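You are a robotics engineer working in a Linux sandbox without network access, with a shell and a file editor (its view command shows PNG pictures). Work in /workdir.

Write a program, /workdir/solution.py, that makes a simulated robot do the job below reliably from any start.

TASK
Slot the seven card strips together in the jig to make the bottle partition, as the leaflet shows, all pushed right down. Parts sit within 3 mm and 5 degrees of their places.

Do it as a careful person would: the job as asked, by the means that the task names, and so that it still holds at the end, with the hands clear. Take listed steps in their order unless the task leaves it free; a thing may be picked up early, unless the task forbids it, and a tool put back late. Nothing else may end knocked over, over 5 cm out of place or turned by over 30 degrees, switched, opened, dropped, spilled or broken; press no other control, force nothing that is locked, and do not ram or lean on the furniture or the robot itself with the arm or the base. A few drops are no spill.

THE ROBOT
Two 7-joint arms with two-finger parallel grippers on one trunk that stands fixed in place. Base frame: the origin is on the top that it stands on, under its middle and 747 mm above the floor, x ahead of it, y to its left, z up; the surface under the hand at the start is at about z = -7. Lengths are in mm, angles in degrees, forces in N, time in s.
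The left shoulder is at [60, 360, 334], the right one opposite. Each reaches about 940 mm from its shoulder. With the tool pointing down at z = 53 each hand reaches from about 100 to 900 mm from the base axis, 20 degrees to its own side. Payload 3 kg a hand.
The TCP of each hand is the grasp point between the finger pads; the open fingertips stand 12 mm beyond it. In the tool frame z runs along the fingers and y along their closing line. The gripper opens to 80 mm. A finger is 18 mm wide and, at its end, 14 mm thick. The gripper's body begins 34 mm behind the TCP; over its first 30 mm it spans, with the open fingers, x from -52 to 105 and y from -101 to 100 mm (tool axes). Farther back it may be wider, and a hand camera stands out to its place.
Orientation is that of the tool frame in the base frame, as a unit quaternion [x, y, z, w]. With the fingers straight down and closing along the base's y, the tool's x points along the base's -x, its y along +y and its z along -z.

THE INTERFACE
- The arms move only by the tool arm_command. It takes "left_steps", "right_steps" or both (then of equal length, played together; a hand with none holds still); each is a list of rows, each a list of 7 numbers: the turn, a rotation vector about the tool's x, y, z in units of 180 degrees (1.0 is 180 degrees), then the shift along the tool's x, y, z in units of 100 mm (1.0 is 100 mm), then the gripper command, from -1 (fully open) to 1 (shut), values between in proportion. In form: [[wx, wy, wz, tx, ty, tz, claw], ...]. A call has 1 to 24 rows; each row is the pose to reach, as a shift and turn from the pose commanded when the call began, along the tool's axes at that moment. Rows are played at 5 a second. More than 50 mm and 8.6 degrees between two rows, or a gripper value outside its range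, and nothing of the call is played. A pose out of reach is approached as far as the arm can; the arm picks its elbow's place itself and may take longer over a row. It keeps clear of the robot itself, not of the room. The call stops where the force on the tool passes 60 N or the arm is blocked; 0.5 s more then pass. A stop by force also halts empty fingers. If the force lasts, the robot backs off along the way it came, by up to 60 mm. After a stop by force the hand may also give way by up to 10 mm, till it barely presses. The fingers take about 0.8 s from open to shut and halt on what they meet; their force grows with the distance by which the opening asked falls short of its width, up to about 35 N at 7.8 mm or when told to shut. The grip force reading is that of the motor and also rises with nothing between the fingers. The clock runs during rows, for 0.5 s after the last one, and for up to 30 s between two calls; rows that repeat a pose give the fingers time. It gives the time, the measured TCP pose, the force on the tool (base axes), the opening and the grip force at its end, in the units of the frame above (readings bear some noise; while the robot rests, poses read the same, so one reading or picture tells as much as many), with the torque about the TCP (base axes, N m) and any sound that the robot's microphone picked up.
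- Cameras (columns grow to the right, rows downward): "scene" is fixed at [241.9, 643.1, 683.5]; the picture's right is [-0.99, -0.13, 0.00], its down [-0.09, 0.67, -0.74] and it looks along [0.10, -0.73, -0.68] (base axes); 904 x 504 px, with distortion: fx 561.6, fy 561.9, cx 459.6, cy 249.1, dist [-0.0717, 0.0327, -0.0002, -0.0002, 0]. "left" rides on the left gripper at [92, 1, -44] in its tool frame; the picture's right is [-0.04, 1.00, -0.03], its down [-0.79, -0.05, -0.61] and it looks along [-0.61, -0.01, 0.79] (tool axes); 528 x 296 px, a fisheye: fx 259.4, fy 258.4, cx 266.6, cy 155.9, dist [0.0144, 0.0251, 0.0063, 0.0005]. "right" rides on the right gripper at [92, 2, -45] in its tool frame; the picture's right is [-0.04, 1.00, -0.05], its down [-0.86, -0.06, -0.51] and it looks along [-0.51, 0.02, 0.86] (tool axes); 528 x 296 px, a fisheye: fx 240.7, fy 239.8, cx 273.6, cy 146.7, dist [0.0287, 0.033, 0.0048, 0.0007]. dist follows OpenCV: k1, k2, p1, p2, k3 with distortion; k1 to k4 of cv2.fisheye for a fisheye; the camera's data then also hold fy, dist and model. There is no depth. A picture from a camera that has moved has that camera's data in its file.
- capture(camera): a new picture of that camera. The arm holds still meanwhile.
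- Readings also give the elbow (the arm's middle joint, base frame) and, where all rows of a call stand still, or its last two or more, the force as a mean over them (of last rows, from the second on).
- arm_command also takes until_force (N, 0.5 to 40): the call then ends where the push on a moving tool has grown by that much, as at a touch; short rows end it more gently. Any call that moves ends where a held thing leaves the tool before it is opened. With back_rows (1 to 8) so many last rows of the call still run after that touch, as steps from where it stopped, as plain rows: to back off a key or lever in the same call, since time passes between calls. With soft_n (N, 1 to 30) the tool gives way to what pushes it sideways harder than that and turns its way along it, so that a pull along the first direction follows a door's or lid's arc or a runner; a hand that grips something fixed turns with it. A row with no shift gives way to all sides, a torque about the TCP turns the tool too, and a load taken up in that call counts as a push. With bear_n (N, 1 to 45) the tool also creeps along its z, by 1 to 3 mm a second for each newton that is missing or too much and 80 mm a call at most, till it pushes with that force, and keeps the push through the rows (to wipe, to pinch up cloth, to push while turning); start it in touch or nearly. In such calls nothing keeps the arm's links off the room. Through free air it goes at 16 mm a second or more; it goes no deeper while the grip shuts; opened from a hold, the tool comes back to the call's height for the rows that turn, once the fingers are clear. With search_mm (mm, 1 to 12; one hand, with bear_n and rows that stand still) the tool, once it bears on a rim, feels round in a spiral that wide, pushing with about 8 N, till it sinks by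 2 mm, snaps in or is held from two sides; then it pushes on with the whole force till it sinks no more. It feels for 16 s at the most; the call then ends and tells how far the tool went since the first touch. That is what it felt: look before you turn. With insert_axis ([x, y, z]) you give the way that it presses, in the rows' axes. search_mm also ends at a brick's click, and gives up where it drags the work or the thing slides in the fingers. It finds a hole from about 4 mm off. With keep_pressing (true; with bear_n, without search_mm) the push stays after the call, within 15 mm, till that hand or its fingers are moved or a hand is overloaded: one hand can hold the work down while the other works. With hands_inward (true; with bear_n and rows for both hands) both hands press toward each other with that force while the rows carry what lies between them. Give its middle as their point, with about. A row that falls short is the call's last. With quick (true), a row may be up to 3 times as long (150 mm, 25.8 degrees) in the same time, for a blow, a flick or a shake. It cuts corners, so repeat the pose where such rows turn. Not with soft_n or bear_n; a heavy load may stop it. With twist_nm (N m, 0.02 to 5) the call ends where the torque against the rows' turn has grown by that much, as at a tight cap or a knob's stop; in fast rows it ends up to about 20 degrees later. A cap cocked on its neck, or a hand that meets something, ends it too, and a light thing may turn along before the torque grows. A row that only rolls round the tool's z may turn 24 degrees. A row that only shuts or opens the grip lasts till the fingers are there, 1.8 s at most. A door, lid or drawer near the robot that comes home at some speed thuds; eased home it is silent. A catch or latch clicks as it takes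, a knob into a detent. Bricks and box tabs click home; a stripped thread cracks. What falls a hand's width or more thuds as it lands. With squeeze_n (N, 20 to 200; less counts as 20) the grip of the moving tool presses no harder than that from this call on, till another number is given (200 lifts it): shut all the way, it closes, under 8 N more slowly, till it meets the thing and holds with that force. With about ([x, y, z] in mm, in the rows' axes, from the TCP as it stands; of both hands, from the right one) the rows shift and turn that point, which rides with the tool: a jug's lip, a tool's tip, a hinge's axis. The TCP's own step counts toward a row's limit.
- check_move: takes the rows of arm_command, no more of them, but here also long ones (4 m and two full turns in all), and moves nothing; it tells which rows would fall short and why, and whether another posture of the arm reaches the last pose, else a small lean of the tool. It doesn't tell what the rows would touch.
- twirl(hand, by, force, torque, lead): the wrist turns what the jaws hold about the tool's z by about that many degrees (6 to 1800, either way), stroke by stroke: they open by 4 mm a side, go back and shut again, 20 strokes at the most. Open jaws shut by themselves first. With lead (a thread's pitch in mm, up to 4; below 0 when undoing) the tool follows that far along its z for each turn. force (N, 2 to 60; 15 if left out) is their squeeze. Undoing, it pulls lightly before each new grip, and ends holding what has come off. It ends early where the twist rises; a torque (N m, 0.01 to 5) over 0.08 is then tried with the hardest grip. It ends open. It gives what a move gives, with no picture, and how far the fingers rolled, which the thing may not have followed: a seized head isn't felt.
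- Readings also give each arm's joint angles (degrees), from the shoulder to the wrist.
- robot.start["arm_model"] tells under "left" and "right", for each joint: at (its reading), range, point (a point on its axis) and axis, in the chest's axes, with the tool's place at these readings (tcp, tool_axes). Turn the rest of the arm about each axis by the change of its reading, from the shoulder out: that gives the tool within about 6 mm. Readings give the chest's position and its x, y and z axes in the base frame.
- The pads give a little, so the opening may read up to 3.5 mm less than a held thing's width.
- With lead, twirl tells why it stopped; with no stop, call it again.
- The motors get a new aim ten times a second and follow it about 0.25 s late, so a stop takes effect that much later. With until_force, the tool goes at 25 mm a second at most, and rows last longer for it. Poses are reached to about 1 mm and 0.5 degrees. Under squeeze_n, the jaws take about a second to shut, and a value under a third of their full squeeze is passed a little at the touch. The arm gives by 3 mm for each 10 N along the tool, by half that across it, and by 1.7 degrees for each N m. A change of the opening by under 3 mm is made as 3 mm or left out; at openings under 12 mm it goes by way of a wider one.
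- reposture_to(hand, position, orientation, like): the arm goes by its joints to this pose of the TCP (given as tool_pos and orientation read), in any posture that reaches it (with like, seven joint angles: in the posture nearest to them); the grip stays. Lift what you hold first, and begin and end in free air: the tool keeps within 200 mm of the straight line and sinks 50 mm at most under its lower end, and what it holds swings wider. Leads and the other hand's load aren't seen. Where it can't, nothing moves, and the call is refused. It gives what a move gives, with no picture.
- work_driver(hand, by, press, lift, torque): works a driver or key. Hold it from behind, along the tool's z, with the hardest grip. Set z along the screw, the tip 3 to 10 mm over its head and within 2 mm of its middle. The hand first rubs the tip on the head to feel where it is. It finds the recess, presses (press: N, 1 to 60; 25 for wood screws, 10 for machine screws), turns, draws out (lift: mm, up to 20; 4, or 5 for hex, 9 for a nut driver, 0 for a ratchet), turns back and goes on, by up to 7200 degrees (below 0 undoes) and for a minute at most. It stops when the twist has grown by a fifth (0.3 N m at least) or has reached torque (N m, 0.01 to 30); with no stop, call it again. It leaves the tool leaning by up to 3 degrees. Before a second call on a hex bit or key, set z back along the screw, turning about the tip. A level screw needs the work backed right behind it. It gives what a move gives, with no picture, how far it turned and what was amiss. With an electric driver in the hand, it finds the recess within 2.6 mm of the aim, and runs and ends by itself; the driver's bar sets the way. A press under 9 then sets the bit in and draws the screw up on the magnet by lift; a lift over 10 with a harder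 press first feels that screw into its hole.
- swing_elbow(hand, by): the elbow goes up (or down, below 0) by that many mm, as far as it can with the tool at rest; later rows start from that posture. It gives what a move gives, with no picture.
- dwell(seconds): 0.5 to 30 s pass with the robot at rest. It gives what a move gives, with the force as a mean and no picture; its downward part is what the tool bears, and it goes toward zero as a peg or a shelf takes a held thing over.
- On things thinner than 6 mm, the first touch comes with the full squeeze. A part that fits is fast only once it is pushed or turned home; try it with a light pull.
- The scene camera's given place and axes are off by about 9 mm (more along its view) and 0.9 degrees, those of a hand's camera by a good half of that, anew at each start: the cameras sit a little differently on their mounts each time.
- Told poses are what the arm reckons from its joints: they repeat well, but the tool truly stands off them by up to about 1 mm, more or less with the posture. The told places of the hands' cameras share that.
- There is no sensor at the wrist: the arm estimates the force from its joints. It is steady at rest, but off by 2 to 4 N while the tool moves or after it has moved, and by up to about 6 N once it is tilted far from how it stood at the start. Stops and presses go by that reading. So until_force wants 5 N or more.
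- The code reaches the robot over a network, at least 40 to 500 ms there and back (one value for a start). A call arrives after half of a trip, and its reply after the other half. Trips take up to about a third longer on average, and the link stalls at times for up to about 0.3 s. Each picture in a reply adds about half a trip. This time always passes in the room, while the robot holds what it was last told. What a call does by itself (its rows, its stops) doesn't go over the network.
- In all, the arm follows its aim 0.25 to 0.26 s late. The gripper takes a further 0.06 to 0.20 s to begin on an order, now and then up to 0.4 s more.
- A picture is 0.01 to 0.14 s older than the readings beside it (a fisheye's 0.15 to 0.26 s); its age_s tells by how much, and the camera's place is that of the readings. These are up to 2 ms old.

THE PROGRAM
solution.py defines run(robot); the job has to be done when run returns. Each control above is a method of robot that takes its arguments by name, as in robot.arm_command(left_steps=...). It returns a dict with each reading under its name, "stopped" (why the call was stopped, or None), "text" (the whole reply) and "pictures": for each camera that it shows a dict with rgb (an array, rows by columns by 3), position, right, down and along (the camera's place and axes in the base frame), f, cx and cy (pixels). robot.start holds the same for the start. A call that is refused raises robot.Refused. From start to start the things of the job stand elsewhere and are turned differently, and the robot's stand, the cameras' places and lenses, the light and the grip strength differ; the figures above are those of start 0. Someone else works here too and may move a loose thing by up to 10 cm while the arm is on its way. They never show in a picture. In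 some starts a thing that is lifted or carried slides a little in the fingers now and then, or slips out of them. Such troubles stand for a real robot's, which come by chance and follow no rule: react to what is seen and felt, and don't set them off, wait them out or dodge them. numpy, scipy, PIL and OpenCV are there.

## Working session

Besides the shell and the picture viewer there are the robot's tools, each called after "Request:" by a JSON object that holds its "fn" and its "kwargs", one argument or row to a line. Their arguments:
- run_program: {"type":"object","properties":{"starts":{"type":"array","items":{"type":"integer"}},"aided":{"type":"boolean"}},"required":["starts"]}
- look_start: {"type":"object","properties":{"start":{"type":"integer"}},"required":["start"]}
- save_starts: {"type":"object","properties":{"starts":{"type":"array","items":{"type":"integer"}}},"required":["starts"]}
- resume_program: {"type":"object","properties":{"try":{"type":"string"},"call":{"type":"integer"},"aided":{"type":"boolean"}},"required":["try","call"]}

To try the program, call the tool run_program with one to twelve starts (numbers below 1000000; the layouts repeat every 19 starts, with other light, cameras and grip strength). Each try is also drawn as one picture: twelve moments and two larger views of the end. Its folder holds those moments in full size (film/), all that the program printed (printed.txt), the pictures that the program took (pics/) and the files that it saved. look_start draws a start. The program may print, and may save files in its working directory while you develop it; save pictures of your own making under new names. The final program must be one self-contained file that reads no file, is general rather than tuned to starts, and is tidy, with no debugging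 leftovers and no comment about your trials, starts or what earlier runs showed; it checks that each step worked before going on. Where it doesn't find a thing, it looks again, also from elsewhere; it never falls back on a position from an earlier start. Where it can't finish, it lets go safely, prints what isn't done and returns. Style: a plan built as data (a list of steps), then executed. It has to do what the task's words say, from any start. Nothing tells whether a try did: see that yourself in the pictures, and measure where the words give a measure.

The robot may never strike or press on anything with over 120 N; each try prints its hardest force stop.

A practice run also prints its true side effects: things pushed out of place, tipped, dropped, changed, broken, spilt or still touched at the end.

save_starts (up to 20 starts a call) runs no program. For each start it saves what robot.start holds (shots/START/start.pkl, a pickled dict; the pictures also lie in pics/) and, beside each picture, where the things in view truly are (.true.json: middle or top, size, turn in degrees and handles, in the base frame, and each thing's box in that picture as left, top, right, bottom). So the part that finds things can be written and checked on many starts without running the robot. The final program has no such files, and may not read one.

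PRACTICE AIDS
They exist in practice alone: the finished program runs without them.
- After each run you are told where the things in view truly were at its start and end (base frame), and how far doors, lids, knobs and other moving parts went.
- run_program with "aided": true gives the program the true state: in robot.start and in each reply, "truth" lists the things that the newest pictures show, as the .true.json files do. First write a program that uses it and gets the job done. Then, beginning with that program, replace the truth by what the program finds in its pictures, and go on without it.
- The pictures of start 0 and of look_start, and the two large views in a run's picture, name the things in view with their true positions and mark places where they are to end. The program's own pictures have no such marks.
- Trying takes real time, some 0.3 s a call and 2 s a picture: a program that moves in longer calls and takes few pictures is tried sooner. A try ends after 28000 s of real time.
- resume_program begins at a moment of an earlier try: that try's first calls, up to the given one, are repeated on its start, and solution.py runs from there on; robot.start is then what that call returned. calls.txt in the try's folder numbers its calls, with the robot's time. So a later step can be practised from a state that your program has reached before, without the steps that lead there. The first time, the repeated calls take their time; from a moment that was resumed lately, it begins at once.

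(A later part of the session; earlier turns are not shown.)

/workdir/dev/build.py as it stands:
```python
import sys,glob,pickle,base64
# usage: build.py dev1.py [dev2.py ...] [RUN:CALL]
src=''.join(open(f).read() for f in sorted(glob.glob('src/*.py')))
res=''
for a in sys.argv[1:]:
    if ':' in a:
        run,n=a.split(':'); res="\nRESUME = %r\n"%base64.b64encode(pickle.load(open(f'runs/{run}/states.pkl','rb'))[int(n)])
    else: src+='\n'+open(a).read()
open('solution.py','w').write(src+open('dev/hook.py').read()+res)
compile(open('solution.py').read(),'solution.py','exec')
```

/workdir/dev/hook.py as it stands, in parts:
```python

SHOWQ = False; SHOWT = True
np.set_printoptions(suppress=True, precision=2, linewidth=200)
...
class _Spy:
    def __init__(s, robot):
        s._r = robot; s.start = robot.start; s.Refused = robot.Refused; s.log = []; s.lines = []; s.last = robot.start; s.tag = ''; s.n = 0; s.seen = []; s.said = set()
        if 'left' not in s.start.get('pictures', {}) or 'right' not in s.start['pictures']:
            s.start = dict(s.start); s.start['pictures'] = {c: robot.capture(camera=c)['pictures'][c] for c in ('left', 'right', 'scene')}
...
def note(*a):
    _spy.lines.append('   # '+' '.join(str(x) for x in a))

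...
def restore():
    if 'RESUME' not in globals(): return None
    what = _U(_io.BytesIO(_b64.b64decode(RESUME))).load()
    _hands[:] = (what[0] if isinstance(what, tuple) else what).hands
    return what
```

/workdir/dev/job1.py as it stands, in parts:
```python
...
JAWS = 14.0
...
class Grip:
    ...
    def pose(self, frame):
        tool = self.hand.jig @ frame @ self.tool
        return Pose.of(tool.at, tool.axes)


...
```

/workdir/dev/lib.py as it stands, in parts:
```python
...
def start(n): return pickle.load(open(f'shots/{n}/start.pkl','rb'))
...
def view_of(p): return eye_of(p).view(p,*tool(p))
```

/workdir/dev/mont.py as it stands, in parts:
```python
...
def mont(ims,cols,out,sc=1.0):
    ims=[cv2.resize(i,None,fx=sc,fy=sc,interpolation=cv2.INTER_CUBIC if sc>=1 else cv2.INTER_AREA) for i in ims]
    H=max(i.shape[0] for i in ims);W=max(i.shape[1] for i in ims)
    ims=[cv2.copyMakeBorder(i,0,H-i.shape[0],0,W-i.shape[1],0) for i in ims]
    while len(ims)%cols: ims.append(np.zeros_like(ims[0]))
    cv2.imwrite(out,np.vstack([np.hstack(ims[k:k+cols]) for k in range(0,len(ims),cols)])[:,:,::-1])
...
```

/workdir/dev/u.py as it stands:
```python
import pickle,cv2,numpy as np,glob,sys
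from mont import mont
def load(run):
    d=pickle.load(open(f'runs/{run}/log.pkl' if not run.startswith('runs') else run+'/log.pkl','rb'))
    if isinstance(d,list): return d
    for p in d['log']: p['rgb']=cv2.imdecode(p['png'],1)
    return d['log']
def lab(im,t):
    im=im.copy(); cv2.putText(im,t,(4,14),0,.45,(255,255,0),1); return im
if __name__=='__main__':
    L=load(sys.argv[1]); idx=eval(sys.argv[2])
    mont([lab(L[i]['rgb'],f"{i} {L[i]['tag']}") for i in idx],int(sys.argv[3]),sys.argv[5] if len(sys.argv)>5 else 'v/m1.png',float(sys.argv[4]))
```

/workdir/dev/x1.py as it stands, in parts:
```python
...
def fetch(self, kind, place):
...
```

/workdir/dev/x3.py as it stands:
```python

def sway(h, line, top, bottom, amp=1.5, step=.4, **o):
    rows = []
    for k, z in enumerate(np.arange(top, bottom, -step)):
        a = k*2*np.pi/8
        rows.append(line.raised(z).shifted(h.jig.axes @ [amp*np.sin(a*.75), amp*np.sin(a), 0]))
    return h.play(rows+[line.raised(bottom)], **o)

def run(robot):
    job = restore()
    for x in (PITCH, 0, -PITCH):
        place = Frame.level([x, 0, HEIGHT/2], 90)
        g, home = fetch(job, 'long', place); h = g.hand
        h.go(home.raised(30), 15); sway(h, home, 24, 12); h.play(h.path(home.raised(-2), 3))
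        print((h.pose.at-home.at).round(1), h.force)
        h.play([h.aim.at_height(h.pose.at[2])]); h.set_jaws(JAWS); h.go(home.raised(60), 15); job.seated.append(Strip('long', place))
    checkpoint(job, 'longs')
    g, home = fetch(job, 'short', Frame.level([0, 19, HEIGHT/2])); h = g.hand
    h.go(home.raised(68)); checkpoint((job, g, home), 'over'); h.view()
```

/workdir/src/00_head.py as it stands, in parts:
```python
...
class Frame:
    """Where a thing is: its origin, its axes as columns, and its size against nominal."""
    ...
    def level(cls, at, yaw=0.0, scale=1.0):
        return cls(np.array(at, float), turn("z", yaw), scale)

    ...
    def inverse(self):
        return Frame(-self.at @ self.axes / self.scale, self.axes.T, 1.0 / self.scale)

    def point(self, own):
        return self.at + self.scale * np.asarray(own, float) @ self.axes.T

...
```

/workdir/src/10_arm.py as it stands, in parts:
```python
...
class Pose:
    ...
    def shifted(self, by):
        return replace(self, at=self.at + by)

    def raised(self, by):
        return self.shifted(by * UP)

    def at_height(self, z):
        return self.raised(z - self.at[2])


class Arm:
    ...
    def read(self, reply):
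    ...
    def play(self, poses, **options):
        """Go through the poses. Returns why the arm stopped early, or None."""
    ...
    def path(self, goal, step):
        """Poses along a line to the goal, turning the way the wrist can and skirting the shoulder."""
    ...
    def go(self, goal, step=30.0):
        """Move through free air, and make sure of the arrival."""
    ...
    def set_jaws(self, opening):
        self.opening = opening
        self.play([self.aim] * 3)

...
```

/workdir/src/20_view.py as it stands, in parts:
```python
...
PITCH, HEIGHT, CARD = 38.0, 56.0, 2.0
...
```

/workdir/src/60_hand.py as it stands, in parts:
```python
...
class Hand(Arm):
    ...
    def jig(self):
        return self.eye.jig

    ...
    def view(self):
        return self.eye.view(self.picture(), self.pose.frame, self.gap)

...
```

```bash
cd /workdir && grep -n "CHECK\|plan" runs/018_start18/trace.txt; tail -3 runs/018_start18/calls.txt; head -2 runs/018_start18/calls.txt
cat > dev/x4.py <<'EOF'

def run(robot):
    job, g, home = restore(); h = g.hand; A = h.jig.axes
    def height(): return h.pose.at[2]-home.at[2]
    def s_plain(line): h.play(h.path(line.raised(-2), 3), until_force=8)
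    def s_wig(line): sway(h, line, 55, 39.1, step=.8); sway(h, line, 28, 17.1, step=.55); h.play(h.path(line.raised(8), 3))
    def s_bear(line, amp=2):
        h.play(h.path(line.raised(52), 4))
        for _ in range(4):
            rows = [[0, 0, 0, amp*np.sin(k*np.pi/4)/100, amp*np.sin(k*np.pi/3)/100, 0, 1] for k in range(1, 25)]
            r = robot.arm_command(**{h.side+'_steps': rows}, bear_n=6); h.read(r); h.aim = line.at_height(h.pose.at[2]-1.5)
            if height() < 10: break
    def s_search(line):
        h.play(h.path(line.raised(4), 4), until_force=6)
        for _ in range(3):
          if height() > 10:
            r = robot.arm_command(**{h.side+'_steps': [[0]*6+[1]]*3}, bear_n=8, search_mm=3); h.read(r); h.aim = h.pose
    for name, S in [('plain', s_plain), ('wig', s_wig), ('search', s_search), ('bear', s_bear)]:
        for dx, dy in [(0, 0), (-1.3, 1.3), (2, -2)]:
            line = home.shifted(A @ [dx, dy, 0]); note(name, dx, dy)
            h.go(line.raised(70)); h.go(line.raised(58), 5)
            S(line)
            print(name, (dx, dy), ((h.pose.at-home.at) @ A).round(1), (h.force @ A).round(1), h.gap)
            h.go(home.at_height(h.pose.at[2]+1)); h.go(home.raised(66), 5)
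    h.view()
EOF
python3 dev/build.py dev/job1.py dev/x1.py dev/x3.py dev/x4.py 018_start18:$(grep "CHECK.*over" runs/018_start18/trace.txt | awk '{print $3}')
```

```text
1:   # plan long [   0.37 -201.72   24.53] left 0 0 0 180 0.4
25:   # plan long [   0.33 -167.84   24.55] left 0 0 0 180 0.6
46:   # plan long [  -6.47 -267.85   24.18] left 0 0 0 180 0.7
67:   # CHECKPOINT 63 longs
68:   # plan short [  0.1  179.39  24.26] right 19.0 0 0 0 0.9
86:   # CHECKPOINT 80 over
161 269.1 s arm_command
162 270.0 s arm_command
163 270.3 s capture
1 1.6 s arm_command
2 4.4 s arm_command
```

Request:
{"fn": "resume_program", "kwargs": {
  "try": "018_start18",
  "call": 161,
  "aided": true
}}

```text
start 18: the program ran to its end; ended at 351 s after 46 calls; force stops 0; side effects: part short is still touched; picture: runs/019_start18/film.png
truly, at the start (base frame, mm): long strip middle [210.0, -219.0, 24.0], turned -13.0 degrees; long strip middle [237.0, -129.0, 24.0], turned 167.0 degrees; long strip middle [230.0, -160.0, 24.0], turned -13.0 degrees; short strip middle [317.0, 220.0, 24.0], turned 167.0 degrees; short strip middle [310.0, 189.0, 24.0], turned -13.0 degrees; short strip middle [223.0, -191.0, 24.0], turned -13.0 degrees; short strip middle [324.0, 251.0, 24.0], turned -13.0 degrees; spine cloth roll middle [585.0, 287.0, 3.0], turned -122.0 degrees; green swatch middle [429.0, 339.0, 9.0], turned -103.0 degrees; blue swatch middle [423.0, 416.0, 9.0], turned -104.0 degrees; leaflet middle [502.0, -9.0, 118.0], turned -95.0 degrees; leaflet middle [673.0, 528.0, 118.0], turned -103.0 degrees; orange swatch middle [467.0, 499.0, 9.0], turned -120.0 degrees; cut board pile middle [454.0, -371.0, 47.0], turned 29.0 degrees; spine cloth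 roll middle [318.0, -323.0, 3.0], turned -150.0 degrees; purple swatch middle [269.0, 375.0, 9.0], turned -103.0 degrees
truly, at the end (base frame, mm): long strip middle [237.0, 31.0, 38.0], turned -102.0 degrees; long strip middle [272.0, 24.0, 28.0], turned 77.0 degrees; long strip middle [308.0, 17.0, 33.0], turned -103.0 degrees; short strip middle [317.0, 220.0, 24.0], turned 167.0 degrees; short strip middle [277.0, 43.0, 64.0], turned -13.0 degrees; short strip middle [223.0, -191.0, 24.0], turned -13.0 degrees; short strip middle [324.0, 251.0, 24.0], turned -13.0 degrees; leaflet middle [502.0, -9.0, 118.0], turned -95.0 degrees; green swatch middle [429.0, 339.0, 9.0], turned -103.0 degrees; purple swatch middle [269.0, 375.0, 9.0], turned -103.0 degrees; red swatch middle [336.0, 521.0, 9.0], turned -105.0 degrees; orange swatch middle [467.0, 499.0, 9.0], turned -120.0 degrees; title cover middle [325.0, 697.0, 10.0], turned -103.0 degrees; spine cloth roll middle [318.0, -323.0, 3.0], turned -150.0 degrees; binding nut middle [241.0, 567.0, -4.0], turned 103.0 degrees; blue swatch middle [423.0, 416.0, 9.0], turned -104.0 degrees
plain (0, 0) [ 0.5  0.4 44.1] [0.1 1.9 1.7] 1.9
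plain (-1.3, 1.3) [-1.9 -1.5 55.7] [ 1.1 -2.2  1.8] 1.9
plain (2, -2) [ 1.8  0.9 50.5] [1.6 8.3 1.7] 1.9
wig (0, 0) [ 1.9  0.4 12. ] [ 5.7  1.4 10.6] 1.9
wig (-1.3, 1.3) [-1.1  1.5 25.4] [ -4.1 -13.3  44.2] 1.9
wig (2, -2) [ 6.4  1.5 31.4] [  4.8 -10.5  56.4] 1.9
Traceback (most recent call last):
  File "solution.py", line 969, in run
    _run(spy)
    ~~~~^^^^^
  File "solution.py", line 918, in run
    h.go(home.at_height(h.pose.at[2]+1)); h.go(home.raised(66), 5)
    ~~~~^^^^^^^^^^^^^^^^^^^^^^^^^^^^^^^^
  File "solution.py", line 232, in go
    raise Trouble(f"the {self.side} arm does not reach {goal.at.round()}")
<run_path>.Trouble: the right arm does not reach [293.  38.  76.]

real 136 cpu 0
```

```bash
cd /workdir && python3 - <<'EOF'
s=open('/workdir/dev/hook.py').read()
s=s.replace("if 'left' not in s.start.get('pictures', {}) or 'right' not in s.start['pictures']:","s.n = globals().get('RESUME_AT', 0)\n        if not s.n and ('left' not in s.start.get('pictures', {}) or 'right' not in s.start['pictures']):").replace("SHOWT = True","SHOWT = False")
open('/workdir/dev/hook.py','w').write(s)
s=open('/workdir/dev/build.py').read()
s=s.replace("""[int(n)])""","""[int(n)])+f'RESUME_AT = {n}\\n'""")
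open('/workdir/dev/build.py','w').write(s)
EOF
cut -c1-170 runs/019_start18/trace.txt | sed 's/ T\[[^]]*\]//; s/ arm / /'
```

```text
   # plain 0 0
1 t271 r [17.7 17.8 112.3] h0.0 p0.0 b0.1 F[0.3 0.1 -2.1] g1.9 in[-17.8 0.6 -16.4] t0 NEWl[-35.8 -0.1 26.9] y89 t0 NEWl[-0.2 0.9 26.9] y89 t0 NEWl[35
2 t273 r [17.8 17.7 99.9] h0.0 p0.0 b0.1 F[-1.0 1.7 0.3] g1.9 in[-17.9 0.6 -16.0] t0   
3 t275 r [18.2 18.3 86.3] h0.0 p0.0 b0.1 F[0.1 1.9 1.7] g1.9 in[-17.3 0.3 -16.4] t0 NEWl[-35.1 1.1 26.9] y89 t2 until=8 STOP  the force on the tool ch
4 t276 r [17.8 18.3 87.3] h0.0 p-0.3 b-0.4 F[1.2 -0.2 0.3] g1.9 in[-17.9 0.0 -16.4] t1   
5 t278 r [17.4 17.6 108.6] h0.1 p-0.1 b-0.5 F[0.3 2.0 -1.1] g1.9 in[-17.5 0.8 -16.7] t0 NEWl[-34.9 0.1 49.9] y89 t1   
   # plain -1.3 1.3
6 t279 r [15.9 19.4 112.9] h0.1 p-0.1 b-0.5 F[1.3 0.8 1.1] g1.9 in[-17.4 0.7 -16.0] t0 NEWl[-37.3 1.6 53.9] y89 t2   
7 t281 r [16.3 18.0 100.7] h0.6 p0.3 b-0.3 F[2.0 -4.5 3.4] g1.9 in[-18.3 0.1 -15.8] t1 NEWl[-36.1 0.9 40.9] y90 t5   
8 t282 r [15.9 16.4 97.9] h0.7 p0.6 b-0.6 F[1.1 -2.2 1.8] g1.9 in[-18.4 -0.5 -16.0] t1 NEWl[-36.8 -0.3 37.9] y90 t7 until=8 STOP  the force on the too
9 t283 r [16.9 16.2 98.3] h0.0 p0.1 b-0.2 F[0.2 -6.9 6.1] g1.9 in[-17.5 -0.1 -16.4] t2   
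10 t285 r [17.6 18.6 107.6] h-0.8 p-0.4 b0.4 F[1.7 2.0 -0.6] g1.9 in[-17.9 0.5 -16.7] t1 NEWl[-35.5 3.0 47.9] y90 t3   
   # plain 2 -2
11 t286 r [19.6 16.9 111.7] h-0.8 p-0.4 b0.5 F[0.4 2.4 -0.2] g1.9 in[-17.5 0.7 -16.8] t1 NEWl[-32.9 0.5 51.9] y90 t3   
12 t287 r [19.5 17.0 100.0] h-1.0 p-0.3 b0.6 F[0.7 4.3 0.6] g1.9 in[-17.4 0.4 -16.1] t1 NEWl[-33.9 0.3 41.9] y90 t3   
13 t289 r [19.5 18.8 92.7] h-1.1 p-0.2 b0.8 F[1.6 8.3 1.7] g1.9 in[-17.9 0.6 -15.8] t2 NEWl[-33.4 2.5 35.9] y89 t6 until=8 STOP  the force on the too
14 t290 r [17.7 17.4 93.1] h0.7 p-0.0 b-0.5 F[1.0 2.3 -0.5] g1.9 in[-17.5 0.1 -16.2] t0 NEWl[-34.9 0.1 33.9] y89 t1   
15 t292 r [17.6 17.2 107.9] h0.7 p0.1 b-0.5 F[2.0 1.2 -0.2] g1.9 in[-18.4 0.1 -16.0] t0   
   # wig 0 0
16 t293 r [17.9 18.0 111.8] h0.2 p0.1 b-0.5 F[-0.2 1.5 -1.5] g1.9 in[-17.9 0.4 -15.9] t0 NEWl[-34.9 0.1 52.9] y89 t1   
17 t294 r [17.8 17.9 100.0] h0.2 p0.1 b-0.5 F[1.5 2.4 0.0] g1.9 in[-17.8 0.5 -16.1] t0 NEWl[-34.9 0.1 40.9] y89 t1   
18 t299 r [17.3 18.8 84.4] h0.2 p0.1 b-0.1 F[1.8 0.2 6.9] g1.9 in[-18.5 0.4 -16.5] t0   
19 t300 r [17.6 18.3 84.2] h0.2 p0.2 b0.1 F[0.1 2.6 8.2] g1.9 in[-18.6 -0.2 -16.3] t0   
20 t305 r [17.8 18.5 64.3] h0.2 p0.1 b-0.1 F[5.8 -1.5 11.5] g1.9 in[-19.0 0.7 -15.4] t0   
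21 t306 r [18.2 18.4 63.3] h0.2 p0.1 b-0.0 F[0.7 1.7 7.8] g1.9 in[-18.5 1.0 -15.4] t0 NEWl[-0.2 0.9 26.9] y89 t3   
22 t308 r [19.7 18.2 54.2] h0.1 p0.0 b0.1 F[5.7 1.4 10.6] g1.9 in[-18.7 0.4 -15.3] t0 NEWl[-33.9 0.3 26.9] y89 t4   
23 t309 r [19.2 17.6 55.2] h0.1 p-0.5 b0.1 F[6.0 3.9 1.2] g1.9 in[-18.3 1.0 -15.3] t1   
24 t312 r [17.2 17.5 108.5] h0.2 p-0.1 b-0.1 F[1.0 3.5 -1.2] g1.9 in[-18.2 0.6 -15.6] t0 NEWl[-35.8 -0.1 79.9] y90 t3   
   # wig -1.3 1.3
25 t313 r [16.5 18.5 111.5] h0.2 p-0.1 b-0.1 F[1.8 0.0 -0.7] g1.9 in[-18.7 0.4 -15.6] t0 NEWl[-37.0 0.6 83.9] y90 t3   
26 t314 r [16.7 19.4 100.2] h0.2 p-0.1 b-0.1 F[1.2 0.4 0.7] g1.9 in[-19.2 0.5 -15.3] t0 NEWl[-37.3 1.6 71.9] y90 t3   
27 t319 r [14.9 19.5 83.6] h0.1 p-0.3 b-0.3 F[4.4 -3.8 3.0] g1.9 in[-18.3 0.2 -15.7] t1 NEWl[-39.2 1.2 55.9] y89 t3   
28 t320 r [15.9 19.0 82.0] h0.1 p-0.3 b-0.2 F[0.9 -0.4 1.8] g1.9 in[-18.1 -0.1 -16.1] t0   
29 t325 r [16.4 19.2 67.7] h0.2 p0.6 b-0.2 F[1.0 -7.9 21.6] g1.9 in[-18.6 -0.3 -14.8] t1 NEWl[-38.2 1.4 45.9] y90 t3 NEWl[35.7 0.9 26.9] y89 t2   
30 t326 r [16.4 19.2 67.7] h0.1 p0.6 b-0.1 F[-1.3 -4.8 20.5] g1.9 in[-18.6 -0.3 -14.8] t1   
31 t328 r [16.6 19.4 67.6] h0.1 p0.6 b0.2 F[-4.1 -13.2 44.2] g1.9 in[-18.9 -0.5 -14.7] t2   
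32 t329 r [17.4 17.7 68.9] h0.0 p0.3 b-0.0 F[-0.9 -1.8 1.5] g1.9 in[-19.4 0.2 -15.0] t1 NEWl[-37.0 0.6 43.9] y91 t3   
33 t331 r [17.7 17.4 107.7] h0.1 p0.1 b-0.0 F[0.5 0.3 -0.2] g1.9 in[-19.7 0.5 -14.8] t1 NEWl[35.7 0.9 64.9] y89 t1   
   # wig 2 -2
34 t332 r [19.2 15.9 112.2] h0.1 p0.1 b-0.1 F[1.2 0.8 0.0] g1.9 in[-18.8 0.5 -15.3] t1 NEWl[37.2 -0.9 68.9] y89 t1   
35 t334 r [20.1 15.7 100.6] h0.1 p0.3 b-0.2 F[1.3 1.0 0.8] g1.9 in[-19.5 -0.3 -14.7] t1 NEWl[38.4 -1.6 57.9] y89 t0   
36 t339 r [19.6 18.2 86.0] h0.1 p0.3 b-0.0 F[2.9 0.4 10.5] g1.9 in[-19.6 0.2 -15.1] t1 NEWl[-35.6 -1.1 35.9] y89 t7 NEWl[36.9 0.1 43.9] y90 t3   
37 t340 r [19.7 18.3 85.7] h0.1 p0.3 b-0.0 F[1.3 2.4 11.0] g1.9 in[-18.8 0.3 -14.8] t2   
38 t344 r [23.7 19.2 73.9] h-0.5 p0.5 b0.4 F[10.6 -6.5 33.2] g1.9 in[-21.1 0.6 -13.0] t6 NEWl[37.7 1.3 31.9] y89 t4   
39 t345 r [23.7 19.2 73.8] h-0.5 p0.3 b0.4 F[7.9 -4.2 33.9] g1.9 in[-21.1 0.6 -12.9] t6   
40 t347 r [24.1 19.3 73.6] h-0.3 p-0.0 b0.7 F[4.9 -10.5 56.4] g1.9 in[-20.5 0.7 -12.7] t6 NEWl[-33.5 -1.6 35.9] y89 t8   
41 t348 r [21.6 18.8 75.1] h-0.7 p-1.1 b0.1 F[11.9 4.3 -0.2] g1.9 in[-20.9 0.5 -13.2] t5   
42 t349 r [21.3 18.6 75.5] h-0.6 p-1.0 b0.1 F[11.6 3.6 0.6] g1.9 in[-20.6 0.7 -12.6] t5   
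43 t350 r [21.2 18.7 75.6] h-0.6 p-0.9 b0.1 F[11.4 3.7 1.2] g1.9 in[-20.5 0.6 -12.7] t5   
```

```bash
cd /workdir && python3 - <<'EOF'
exec(open('dev/lib.py').read())
L=load('018_start18'); print(len(L))
p=L[-1]; v=view_of(p)
a=cv2.resize((255*(p['rgb']/255)**.6).astype(np.uint8),None,fx=2.5,fy=2.5,interpolation=cv2.INTER_CUBIC)
mont([a],1,'v/m1.png',1)
print(p['truth'][:3])
EOF
```

```text
9
[{'name': 'long strip', 'centre': [237.0, 32.0, 28.0], 'size': [163.0, 2.0, 52.0], 'yaw': -103.0, 'tilt': 0, 'foot_top_z': [1.0, 54.0]}, {'name': 'long strip', 'centre': [272.0, 25.0, 28.0], 'size': [163.0, 2.0, 52.0], 'yaw': 77.0, 'tilt': 0, 'foot_top_z': [1.0, 54.0]}, {'name': 'long strip', 'centre': [307.0, 17.0, 28.0], 'size': [163.0, 2.0, 52.0], 'yaw': -103.0, 'tilt': 0, 'foot_top_z': [1.0, 54.0]}]
```

View /workdir/v/m1.png

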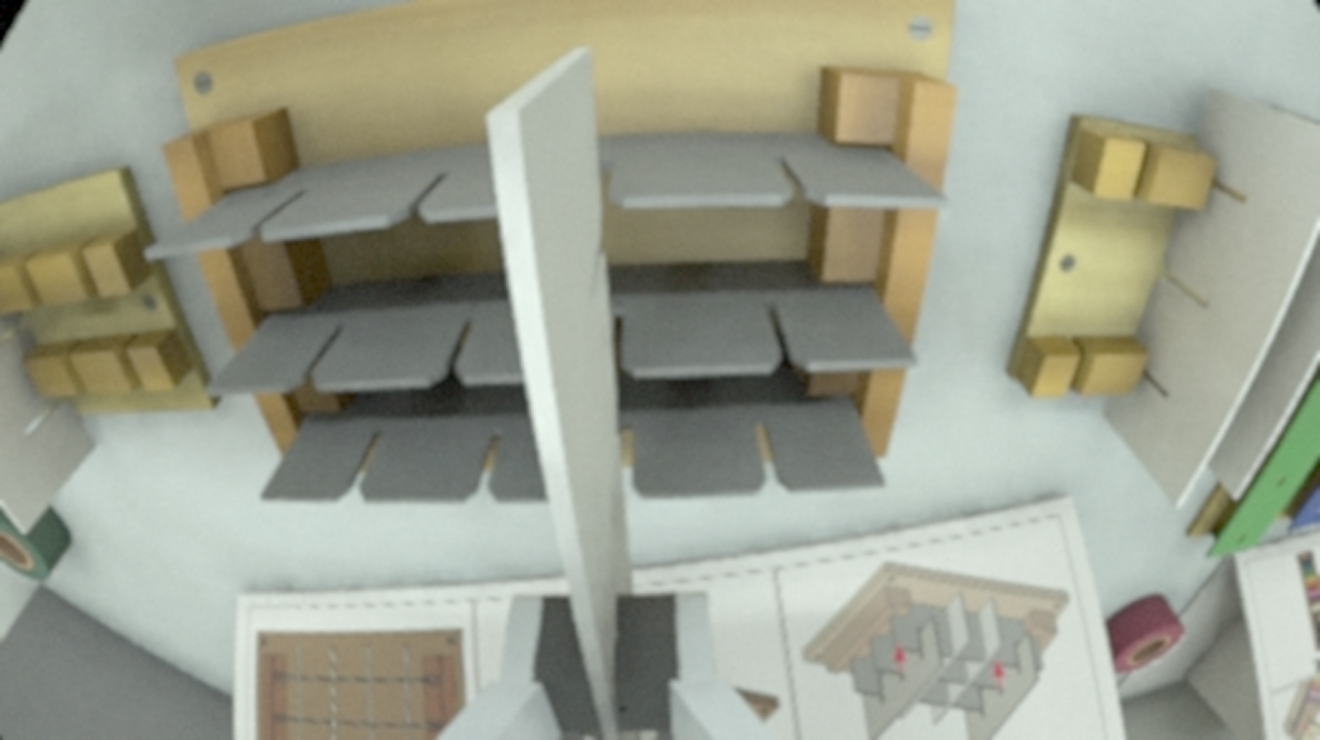

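```bash
cd /workdir && cat > dev/x4.py <<'EOF'

def longs(h):
    J = Frame.level(h.jig.at, h.jig.yaw)
    T = sorted([t for t in _spy.last.get('truth') or [] if 'long' in t['name']], key=lambda t: t['centre'][0])
    return ' '.join('%d/%d' % (t['tilt'], round(J.inverse.point(t['centre'])[2])) for t in T)
def show(h, home, z):
    A = h.jig.axes; d = (h.pose.at-home.at) @ A; F = h.force @ A
    note('z%.1f lag%.1f xy %.1f %.1f F %.0f %.0f %.1f |' % (z, d[2]-z, d[0], d[1], *F), longs(h))

def run(robot):
    job, g, home = restore(); h = g.hand; A = h.jig.axes
    h.go(home.raised(56), 5); z = 56; n = 0
    while z > -3:
        rows = []
        for k in range(8):
            z -= .3; a = (k+1)*np.pi/4
            rows.append(home.raised(z).shifted(A @ [1.5*np.sin(a), 1.5*np.sin(a)*(-1)**n, 0]))
        h.play(rows); n += 1; show(h, home, z)
        if h.force[2] > 25: break
    h.view()
EOF
python3 dev/build.py dev/job1.py dev/x1.py dev/x3.py dev/x4.py 018_start18:80
```

```text
(no output)
```

Request:
{"fn": "resume_program", "kwargs": {
  "try": "018_start18",
  "call": 161,
  "aided": true
}}

```text
start 18: the program ran to its end; ended at 331 s after 28 calls; force stops 0; side effects: part short is still touched; picture: runs/020_start18/film.png
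truly, at the start (base frame, mm): long strip middle [210.0, -219.0, 24.0], turned -13.0 degrees; long strip middle [237.0, -129.0, 24.0], turned 167.0 degrees; long strip middle [230.0, -160.0, 24.0], turned -13.0 degrees; short strip middle [317.0, 220.0, 24.0], turned 167.0 degrees; short strip middle [310.0, 189.0, 24.0], turned -13.0 degrees; short strip middle [223.0, -191.0, 24.0], turned -13.0 degrees; short strip middle [324.0, 251.0, 24.0], turned -13.0 degrees; spine cloth roll middle [585.0, 287.0, 3.0], turned -122.0 degrees; green swatch middle [429.0, 339.0, 9.0], turned -103.0 degrees; blue swatch middle [423.0, 416.0, 9.0], turned -104.0 degrees; leaflet middle [502.0, -9.0, 118.0], turned -95.0 degrees; leaflet middle [673.0, 528.0, 118.0], turned -103.0 degrees; orange swatch middle [467.0, 499.0, 9.0], turned -120.0 degrees; cut board pile middle [454.0, -371.0, 47.0], turned 29.0 degrees; spine cloth roll middle [318.0, -323.0, 3.0], turned -150.0 degrees; purple swatch middle [269.0, 375.0, 9.0], turned -103.0 degrees
truly, at the end (base frame, mm): long strip middle [239.0, 33.0, 28.0], turned -103.0 degrees; long strip middle [273.0, 25.0, 28.0], turned 77.0 degrees; long strip middle [308.0, 17.0, 28.0], turned -103.0 degrees; short strip middle [317.0, 220.0, 24.0], turned 167.0 degrees; short strip middle [277.0, 42.0, 32.0], turned -13.0 degrees; short strip middle [223.0, -191.0, 24.0], turned -13.0 degrees; short strip middle [324.0, 251.0, 24.0], turned -13.0 degrees; leaflet middle [502.0, -9.0, 118.0], turned -95.0 degrees; green swatch middle [429.0, 339.0, 9.0], turned -103.0 degrees; purple swatch middle [269.0, 375.0, 9.0], turned -103.0 degrees; red swatch middle [336.0, 521.0, 9.0], turned -105.0 degrees; orange swatch middle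 [467.0, 499.0, 9.0], turned -120.0 degrees; title cover middle [325.0, 697.0, 10.0], turned -103.0 degrees; spine cloth roll middle [318.0, -323.0, 3.0], turned -150.0 degrees; spine cloth roll middle [585.0, 287.0, 3.0], turned -122.0 degrees; binding nut middle [241.0, 567.0, -4.0], turned 103.0 degrees
real 121 cpu 0
```

```bash
cd /workdir && grep "#" $(ls -d runs/* | tail -1)/trace.txt | cut -c5-
```

```text
 z53.6 lag-0.2 xy -0.2 0.2 F -0 1 0.6 | 0/27 0/27 0/27
 z51.2 lag-0.2 xy -0.4 0.3 F 0 1 2.1 | 0/27 0/27 0/27
 z48.8 lag0.1 xy 0.0 -0.3 F 2 2 -0.1 | 0/27 0/27 0/27
 z46.4 lag0.4 xy 0.3 0.4 F 1 1 -0.8 | 0/27 0/27 0/27
 z44.0 lag0.5 xy -0.1 -0.0 F 2 2 3.2 | 0/27 0/27 1/27
 z41.6 lag2.5 xy 0.1 0.8 F 0 1 7.4 | 1/27 0/27 0/27
 z39.2 lag1.6 xy 0.1 -0.2 F 1 0 6.5 | 1/27 0/27 1/27
 z36.8 lag2.9 xy -0.6 0.2 F 2 0 8.6 | 2/27 0/27 2/27
 z34.4 lag3.5 xy -0.4 0.3 F 0 0 9.6 | 2/27 0/27 2/27
 z32.0 lag3.3 xy -0.2 0.6 F 0 -1 9.9 | 2/27 0/27 2/27
 z29.6 lag3.8 xy -0.0 0.4 F 2 -0 10.3 | 2/27 0/27 2/27
 z27.2 lag3.3 xy 0.3 0.9 F -0 -0 10.7 | 2/27 0/27 3/27
 z24.8 lag3.2 xy 0.2 0.4 F 2 1 9.1 | 2/27 0/27 2/27
 z22.4 lag3.5 xy 0.3 0.5 F 0 -0 9.5 | 2/27 0/27 2/27
 z20.0 lag3.6 xy 0.7 0.8 F 0 4 10.0 | 1/27 0/27 2/27
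 z17.6 lag4.7 xy 0.2 0.7 F 3 -1 16.3 | 2/27 2/27 3/27
 z15.2 lag5.9 xy 1.0 0.8 F 3 -0 15.2 | 1/27 1/27 2/27
 z12.8 lag3.4 xy 2.1 0.7 F 6 -0 10.0 | 0/27 3/27 2/27
 z10.4 lag4.0 xy 2.2 0.6 F 8 2 9.6 | 1/27 3/27 2/27
 z8.0 lag4.1 xy 3.3 0.6 F 9 1 11.4 | 3/27 0/27 0/27
 z5.6 lag4.7 xy 3.5 0.5 F 10 1 10.8 | 3/27 0/27 0/27
 z3.2 lag5.8 xy 3.7 0.8 F 12 0 14.6 | 4/27 0/27 0/27
 z0.8 lag6.6 xy 3.7 0.7 F 11 -1 17.5 | 4/27 0/27 0/27
 z-1.6 lag6.2 xy 3.7 1.2 F 12 -4 15.9 | 4/27 0/27 0/27
 z-4.0 lag6.1 xy 3.7 0.8 F 13 -2 15.8 | 4/27 0/27 0/27
capture right #0 
```

```bash
cd /workdir && grep -v "#" runs/020_start18/trace.txt | tail -14 | cut -c1-150; python3 - <<'EOF'
exec(open('dev/lib.py').read())
L=load('020_start18'); print(len(L))
p=L[-1]; v=view_of(p)
a=cv2.resize((255*(p['rgb']/255)**.6).astype(np.uint8),None,fx=2.5,fy=2.5,interpolation=cv2.INTER_CUBIC)
mont([a],1,'v/m1.png',1)
for t in p['truth'][:7]: print(t)
EOF
```

```text
94 t301 arm r [17.9 18.3 70.2] h0.1 p0.2 b0.3 F[1.7 1.3 9.1] g1.9 in[-19.1 0.8 -14.3] t1   
95 t304 arm r [18.0 18.3 68.1] h0.1 p0.3 b0.2 F[0.0 -0.1 9.5] g1.9 in[-19.2 0.8 -14.2] t1   
96 t306 arm r [18.4 18.6 65.8] h0.1 p0.2 b0.3 F[0.3 3.9 10.0] g1.9 in[-19.7 0.5 -13.9] t2   
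97 t308 arm r [18.0 18.5 64.5] h0.0 p-0.1 b0.2 F[3.0 -1.3 16.3] g1.9 in[-19.2 0.5 -13.6] t1 NEWl[-0.2 0.9 26.9] y89 t2   
98 t311 arm r [18.8 18.6 63.3] h0.1 p-0.3 b0.3 F[3.2 0.0 15.2] g1.9 in[-20.0 0.5 -13.4] t1   
99 t313 arm r [19.8 18.5 58.4] h0.1 p0.3 b0.3 F[6.3 -0.0 10.0] g1.9 in[-19.8 -0.2 -13.5] t2   
100 t316 arm r [19.9 18.5 56.6] h-0.1 p0.0 b0.3 F[8.0 1.6 9.6] g1.9 in[-19.0 0.0 -13.7] t2   
101 t318 arm r [21.1 18.4 54.3] h0.0 p0.1 b0.2 F[8.7 1.0 11.4] g1.9 in[-20.1 0.1 -13.4] t2 NEWl[-34.1 1.3 26.9] y89 t3   
102 t320 arm r [21.3 18.4 52.5] h-0.2 p0.3 b0.4 F[9.9 0.8 10.8] g1.9 in[-19.4 0.3 -13.6] t2   
103 t322 arm r [21.4 18.6 51.2] h0.0 p0.2 b0.3 F[12.2 0.2 14.6] g1.9 in[-19.5 0.2 -13.3] t2   
104 t325 arm r [21.4 18.5 49.6] h-0.1 p0.3 b0.4 F[11.5 -1.0 17.5] g1.9 in[-19.5 0.2 -13.7] t2   
105 t327 arm r [21.4 19.0 46.8] h0.0 p0.3 b0.3 F[12.3 -3.9 15.9] g1.9 in[-19.5 -0.3 -12.9] t2   
106 t330 arm r [21.4 18.6 44.3] h-0.1 p0.3 b0.4 F[12.7 -1.5 15.8] g1.9 in[-20.5 -0.1 -13.4] t2   
107 t330 arm r [21.4 18.6 44.1] h-0.1 p0.2 b0.4 F[12.6 -0.3 14.1] g1.9 in[-20.5 -0.1 -13.2] t2   
1
{'name': 'long strip', 'centre': [239.0, 33.0, 28.0], 'size': [163.0, 2.0, 52.0], 'yaw': -103.0, 'tilt': 4, 'foot_top_z': [1.0, 54.0]}
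{'name': 'long strip', 'centre': [273.0, 25.0, 28.0], 'size': [163.0, 2.0, 52.0], 'yaw': 77.0, 'tilt': 0, 'foot_top_z': [1.0, 54.0]}
{'name': 'long strip', 'centre': [308.0, 17.0, 28.0], 'size': [163.0, 2.0, 52.0], 'yaw': -103.0, 'tilt': 0, 'foot_top_z': [1.0, 54.0]}
{'name': 'short strip', 'centre': [317.0, 220.0, 24.0], 'size': [127.0, 2.0, 52.0], 'yaw': 167.0, 'tilt': 0, 'foot_top_z': [-2.0, 50.0]}
{'name': 'short strip', 'centre': [277.0, 42.0, 32.0], 'size': [127.0, 2.0, 52.0], 'yaw': -13.0, 'tilt': 2, 'foot_top_z': [3.0, 61.0]}
{'name': 'short strip', 'centre': [223.0, -191.0, 24.0], 'size': [127.0, 2.0, 52.0], 'yaw': -13.0, 'tilt': 0, 'foot_top_z': [-2.0, 50.0]}
{'name': 'short strip', 'centre': [324.0, 251.0, 24.0], 'size': [127.0, 2.0, 52.0], 'yaw': -13.0, 'tilt': 0, 'foot_top_z': [-2.0, 50.0]}
```

View /workdir/v/m1.png

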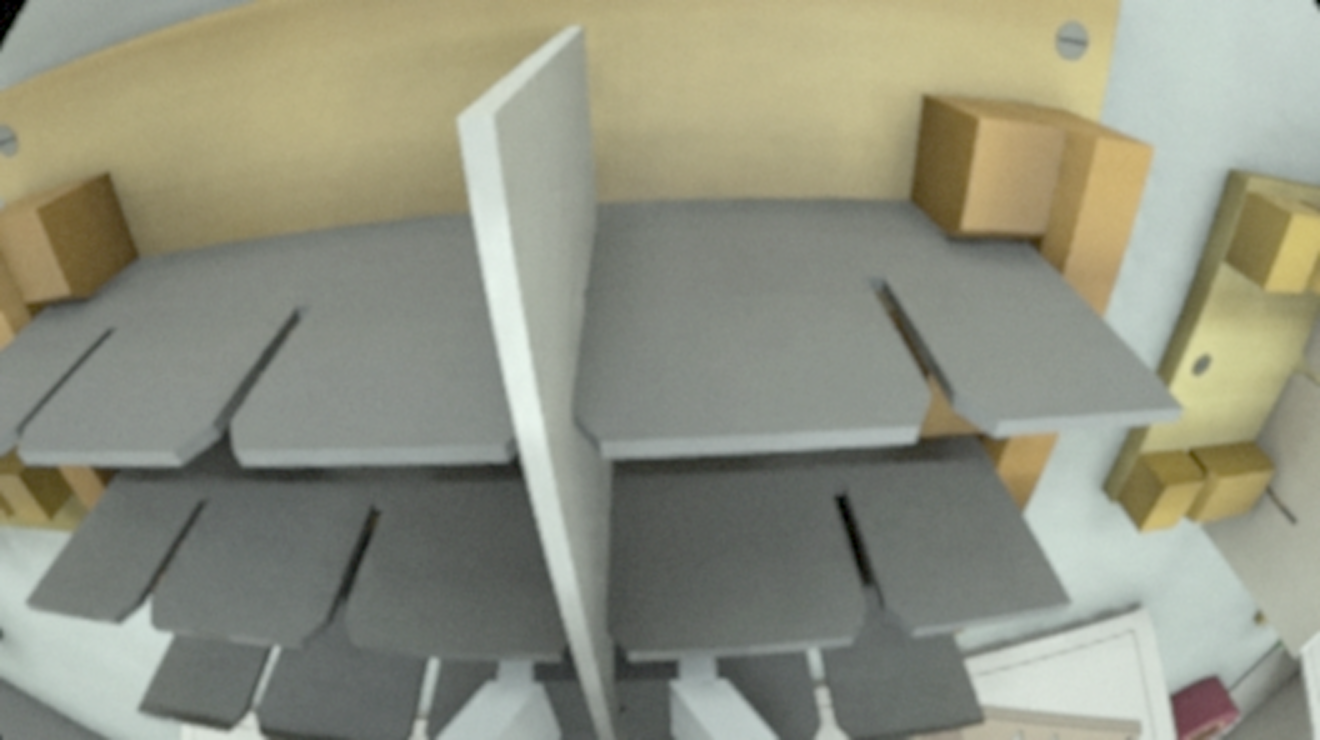

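```bash
cd /workdir && python3 - <<'EOF'
s=open('dev/x4.py').read()
s=s[:s.index('def run')]+'''
def descend(h, home, ax, ay, step, rows_n=8):
    A = h.jig.axes
    h.go(home.raised(56), 5); z = 56; n = 0; out = []
    while z > -8:
        rows = []
        for k in range(rows_n):
            z -= step; a = (k+1)*2*np.pi/rows_n
            rows.append(home.raised(z).shifted(A @ [ax*np.sin(a), ay*np.sin(a)*(-1)**(n*(ax > 0)), 0]))
        h.play(rows); n += 1; show(h, home, z); out.append('%.0f:%.0f' % (h.pose.at[2]-home.at[2], h.force[2]))
        if h.force[2] > 30: break
    print(ax, ay, *out)
    h.play([h.aim.at_height(h.pose.at[2])]); h.set_jaws(JAWS); h.go(home.raised(70), 15); h.view()

def run(robot):
    job, g, home = restore()
    descend(g.hand, home, 0, 0, 1.5, 2)
    for y, args in [(-.5, (0, 1.5, .75, 4)), (1.5, (0, 0, 1.5, 2)), (-1.5, (1.5, 0, .75, 4))]:
        place = Frame.level([0, y*PITCH, HEIGHT/2])
        g, home = fetch(job, 'short', place); descend(g.hand, home, *args)
'''
open('dev/x4.py','w').write(s)
EOF
python3 dev/build.py dev/job1.py dev/x1.py dev/x3.py dev/x4.py 018_start18:80
```

```text
(no output)
```

Request:
{"fn": "resume_program", "kwargs": {
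  "try": "018_start18",
  "call": 161,
  "aided": true
}}

```text
start 18: the program ran to its end; ended at 483 s after 142 calls; force stops 0; side effects: none; picture: runs/021_start18/film.png
truly, at the start (base frame, mm): long strip middle [210.0, -219.0, 24.0], turned -13.0 degrees; long strip middle [237.0, -129.0, 24.0], turned 167.0 degrees; long strip middle [230.0, -160.0, 24.0], turned -13.0 degrees; short strip middle [317.0, 220.0, 24.0], turned 167.0 degrees; short strip middle [310.0, 189.0, 24.0], turned -13.0 degrees; short strip middle [223.0, -191.0, 24.0], turned -13.0 degrees; short strip middle [324.0, 251.0, 24.0], turned -13.0 degrees; spine cloth roll middle [585.0, 287.0, 3.0], turned -122.0 degrees; green swatch middle [429.0, 339.0, 9.0], turned -103.0 degrees; blue swatch middle [423.0, 416.0, 9.0], turned -104.0 degrees; leaflet middle [502.0, -9.0, 118.0], turned -95.0 degrees; leaflet middle [673.0, 528.0, 118.0], turned -103.0 degrees; orange swatch middle [467.0, 499.0, 9.0], turned -120.0 degrees; cut board pile middle [454.0, -371.0, 47.0], turned 29.0 degrees; spine cloth roll middle [318.0, -323.0, 3.0], turned -150.0 degrees; purple swatch middle [269.0, 375.0, 9.0], turned -103.0 degrees
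truly, at the end (base frame, mm): long strip middle [239.0, 32.0, 28.0], turned -103.0 degrees; long strip middle [273.0, 25.0, 28.0], turned 77.0 degrees; long strip middle [307.0, 17.0, 28.0], turned -103.0 degrees; short strip middle [284.0, 77.0, 51.0], turned 167.0 degrees; short strip middle [278.0, 42.0, 47.0], turned -13.0 degrees; short strip middle [269.0, 7.0, 29.0], turned -13.0 degrees; short strip middle [260.0, -27.0, 53.0], turned -13.0 degrees; leaflet middle [502.0, -9.0, 118.0], turned -95.0 degrees; spine cloth roll middle [318.0, -323.0, 3.0], turned -150.0 degrees; red swatch middle [336.0, 521.0, 9.0], turned -105.0 degrees; orange swatch middle [467.0, 499.0, 9.0], turned -120.0 degrees; title cover middle [325.0, 697.0, 10.0], turned -103.0 degrees; binding nut middle [241.0, 567.0, -4.0], turned 103.0 degrees; blue swatch middle [423.0, 416.0, 9.0], turned -104.0 degrees; cream swatch middle [255.0, 468.0, 9.0], turned -127.0 degrees; cut board pile middle [454.0, -371.0, 47.0], turned 29.0 degrees
0 0 53:3 50:-0 47:2 45:5 44:7 42:12 39:9 36:9 33:10 30:9 27:10 24:10 22:13 21:20 20:25 19:29 17:30
0 1.5 53:1 49:-0 47:-1 46:4 45:9 43:12 42:18 39:19 37:21 34:22 30:21 28:21 25:21 22:24 17:15 14:17 12:20 10:21 6:19 3:18 1:22 1:29
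0 0 53:-1 50:2 48:2 46:6 44:12 44:16 42:20 40:21 36:18 33:18 31:19 28:19 25:19 22:22 22:28 22:35
1.5 0 53:1 50:1 47:1 47:6 44:10 44:16 41:18 38:17 36:18 33:20 29:20 26:18 24:20 23:28 23:32
real 357 cpu 1
```

```bash
cd /workdir && grep -B1 "# z" $(ls -d runs/* | tail -1)/trace.txt | sed 's/.* in\[/in[/' | paste - - | cut -c1-110 | awk 'NR<=23'
```

```text
in[-17.5 0.2 -16.5] t0   	   # z53.0 lag0.2 xy -0.3 0.2 F 0 1 2.9 | 0/27 0/27 0/27
in[-17.7 0.5 -16.6] t0   	   # z50.0 lag0.3 xy -0.0 -0.0 F -1 0 -0.4 | 0/27 0/27 0/27
in[-17.9 0.1 -15.9] t0   	   # z47.0 lag-0.4 xy 0.1 0.3 F 2 -0 2.3 | 0/27 0/27 0/27
in[-17.9 0.2 -16.3] t0   	   # z44.0 lag1.0 xy 0.1 0.3 F 1 2 4.6 | 0/27 0/27 0/27
in[-17.7 0.1 -15.8] t0 NEWl[-34.9 0.1 26.9] y89 t2   	   # z41.0 lag2.5 xy 0.8 0.6 F 5 -1 6.8 | 2/27 0/27 0/27
in[-18.1 0.2 -15.8] t0   	   # z38.0 lag3.5 xy 1.3 0.5 F 1 1 11.6 | 3/27 0/27 0/27
in[-17.8 0.3 -16.2] t0   	   # z35.0 lag3.9 xy 1.0 0.4 F 3 -1 9.2 | 3/27 0/27 0/27
in[-18.6 0.0 -16.0] t0   	   # z32.0 lag3.7 xy 0.8 0.5 F 2 -1 9.0 | 3/27 0/27 0/27
in[-18.4 0.1 -16.0] t0   	   # z29.0 lag3.7 xy 0.6 0.4 F 1 1 9.6 | 3/27 0/27 0/27
in[-18.4 0.0 -15.5] t0   	   # z26.0 lag4.2 xy 0.6 0.4 F 2 1 9.2 | 3/27 0/27 0/27
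in[-18.4 0.1 -15.6] t0   	   # z23.0 lag4.3 xy 0.6 0.4 F 1 -1 10.1 | 3/27 0/27 0/27
in[-17.7 0.2 -16.1] t0   	   # z20.0 lag3.8 xy 0.9 0.5 F 2 0 9.6 | 3/27 0/27 0/27
in[-18.5 0.2 -16.0] t1 NEWl[-33.9 0.3 26.9] y89 t4   	   # z17.0 lag4.7 xy 1.7 0.5 F 4 -2 12.6 | 4/27 0/27 0/2
in[-18.7 0.2 -15.4] t1   	   # z14.0 lag7.1 xy 1.9 0.5 F 5 -2 19.9 | 4/27 0/27 0/27
in[-18.5 0.1 -15.4] t2   	   # z11.0 lag9.1 xy 2.6 0.8 F 7 -5 24.9 | 4/27 0/27 0/27
in[-19.2 -0.4 -14.5] t3   	   # z8.0 lag11.2 xy 3.3 1.4 F 9 -8 28.9 | 4/27 0/27 1/27
in[-19.3 0.0 -14.5] t5   	   # z5.0 lag12.2 xy 4.4 1.1 F 11 -8 30.5 | 4/27 0/27 1/27
--	in[-17.3 -0.1 -16.1] t0   
   # z53.0 lag0.1 xy -0.1 -0.0 F 1 1 0.9 | 3/27 0/27 1/27	in[-17.2 0.1 -15.5] t0   
   # z50.0 lag-0.5 xy -0.1 -0.2 F 1 0 -0.2 | 3/27 0/27 1/27	in[-17.3 0.0 -15.2] t0   
   # z47.0 lag0.2 xy -0.0 -0.2 F 1 0 -1.0 | 3/27 0/27 1/27	in[-16.8 -0.1 -16.0] t0   
   # z44.0 lag2.0 xy 0.6 -0.9 F 1 1 3.6 | 3/27 0/27 1/27	in[-16.9 0.0 -15.6] t1   
   # z41.0 lag3.6 xy 0.8 -0.9 F 3 1 9.0 | 3/26 0/27 1/27	in[-17.3 -0.1 -15.9] t1 NEWl[1.2 -0.2 27.1] y89 t2 NE
```

```bash
cd /workdir && python3 - <<'EOF'
s=open('dev/x4.py').read()
s=s[:s.index('def run')]+'''
def run(robot):
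    job, g, home = restore(); h = g.hand; A = h.jig.axes
    for off in ([0, -10, 0], [-10, 0, 0]):
        line = home.shifted(A @ off); h.go(line.raised(66)); h.go(line.raised(56), 5); note('off', off)
        for z in [*range(52, 33, -2), 38, 42, 48, 56, 66]:
            h.play(h.path(line.raised(z), 1.5)); show(h, line, z)
    h.view()
'''
open('dev/x4.py','w').write(s)
EOF
python3 dev/build.py dev/job1.py dev/x1.py dev/x3.py dev/x4.py 018_start18:80
```

```text
(no output)
```

Request:
{"fn": "resume_program", "kwargs": {
  "try": "018_start18",
  "call": 161,
  "aided": true
}}

```text
start 18: the program ran to its end; ended at 297 s after 21 calls; force stops 0; side effects: part short is still touched; picture: runs/022_start18/film.png
truly, at the start (base frame, mm): long strip middle [210.0, -219.0, 24.0], turned -13.0 degrees; long strip middle [237.0, -129.0, 24.0], turned 167.0 degrees; long strip middle [230.0, -160.0, 24.0], turned -13.0 degrees; short strip middle [317.0, 220.0, 24.0], turned 167.0 degrees; short strip middle [310.0, 189.0, 24.0], turned -13.0 degrees; short strip middle [223.0, -191.0, 24.0], turned -13.0 degrees; short strip middle [324.0, 251.0, 24.0], turned -13.0 degrees; spine cloth roll middle [585.0, 287.0, 3.0], turned -122.0 degrees; green swatch middle [429.0, 339.0, 9.0], turned -103.0 degrees; blue swatch middle [423.0, 416.0, 9.0], turned -104.0 degrees; leaflet middle [502.0, -9.0, 118.0], turned -95.0 degrees; leaflet middle [673.0, 528.0, 118.0], turned -103.0 degrees; orange swatch middle [467.0, 499.0, 9.0], turned -120.0 degrees; cut board pile middle [454.0, -371.0, 47.0], turned 29.0 degrees; spine cloth roll middle [318.0, -323.0, 3.0], turned -150.0 degrees; purple swatch middle [269.0, 375.0, 9.0],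 turned -103.0 degrees
truly, at the end (base frame, mm): long strip middle [228.0, 44.0, 48.0], turned -103.0 degrees; long strip middle [272.0, 25.0, 28.0], turned 77.0 degrees; long strip middle [307.0, 17.0, 28.0], turned -103.0 degrees; short strip middle [317.0, 220.0, 24.0], turned 167.0 degrees; short strip middle [266.0, 45.0, 86.0], turned -13.0 degrees; short strip middle [223.0, -191.0, 24.0], turned -13.0 degrees; short strip middle [324.0, 251.0, 24.0], turned -13.0 degrees; leaflet middle [502.0, -9.0, 118.0], turned -95.0 degrees; green swatch middle [429.0, 339.0, 9.0], turned -103.0 degrees; purple swatch middle [269.0, 375.0, 9.0], turned -103.0 degrees; red swatch middle [336.0, 521.0, 9.0], turned -105.0 degrees; orange swatch middle [467.0, 499.0, 9.0], turned -120.0 degrees; title cover middle [325.0, 697.0, 10.0], turned -103.0 degrees; spine cloth roll middle [318.0, -323.0, 3.0], turned -150.0 degrees; binding nut middle [241.0, 567.0, -4.0], turned 103.0 degrees; blue swatch middle [423.0, 416.0, 9.0], turned -104.0 degrees
Traceback (most recent call last):
  File "solution.py", line 976, in run
    _run(spy)
    ~~~~^^^^^
  File "solution.py", line 922, in run
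    line = home.shifted(A @ off); h.go(line.raised(66)); h.go(line.raised(56), 5); note('off', off)
                                                         ~~~~^^^^^^^^^^^^^^^^^^^^
  File "solution.py", line 232, in go
    raise Trouble(f"the {self.side} arm does not reach {goal.at.round()}")
<run_path>.Trouble: the right arm does not reach [283.  40.  99.]

real 47 cpu 0
```

```bash
cd /workdir && grep "#" $(ls -d runs/* | tail -1)/trace.txt | cut -c5-
```

```text
 off [0, -10, 0]
 z52.0 lag0.5 xy -0.0 0.3 F -0 0 -1.7 | 0/27 0/27 0/27
 z50.0 lag0.1 xy 0.1 0.6 F 2 -1 3.0 | 0/27 0/27 0/27
 z48.0 lag0.7 xy -0.1 0.2 F 1 2 5.6 | 1/27 0/27 0/27
 z46.0 lag1.5 xy 0.5 0.1 F 2 6 1.8 | 1/27 0/27 0/27
 z44.0 lag3.1 xy 0.9 0.4 F 3 1 10.6 | 2/27 0/27 0/27
 z42.0 lag4.6 xy 1.7 0.3 F 5 -2 15.4 | 2/27 1/27 1/27
 z40.0 lag6.3 xy 2.3 0.6 F 6 -1 16.5 | 3/27 1/27 1/27
 z38.0 lag6.6 xy 2.3 1.1 F 8 -1 15.2 | 3/27 2/27 2/27
 z36.0 lag6.0 xy 2.4 1.5 F 7 -1 14.9 | 3/27 2/27 2/27
 z34.0 lag6.4 xy 2.5 1.4 F 8 -0 15.5 | 3/27 2/27 3/27
 z38.0 lag2.5 xy 1.9 1.1 F 5 4 5.3 | 2/27 1/27 1/27
 z42.0 lag-0.1 xy 0.2 0.3 F 3 3 -0.8 | 0/27 0/27 0/27
 z48.0 lag0.1 xy 0.3 -0.1 F 0 1 -0.3 | 1/32 0/27 0/27
 z56.0 lag-0.0 xy -0.0 0.0 F 0 -0 0.6 | 1/40 0/27 0/27
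 z66.0 lag-0.3 xy -0.2 -0.5 F 2 0 -0.2 | 1/50 0/27 0/27
```

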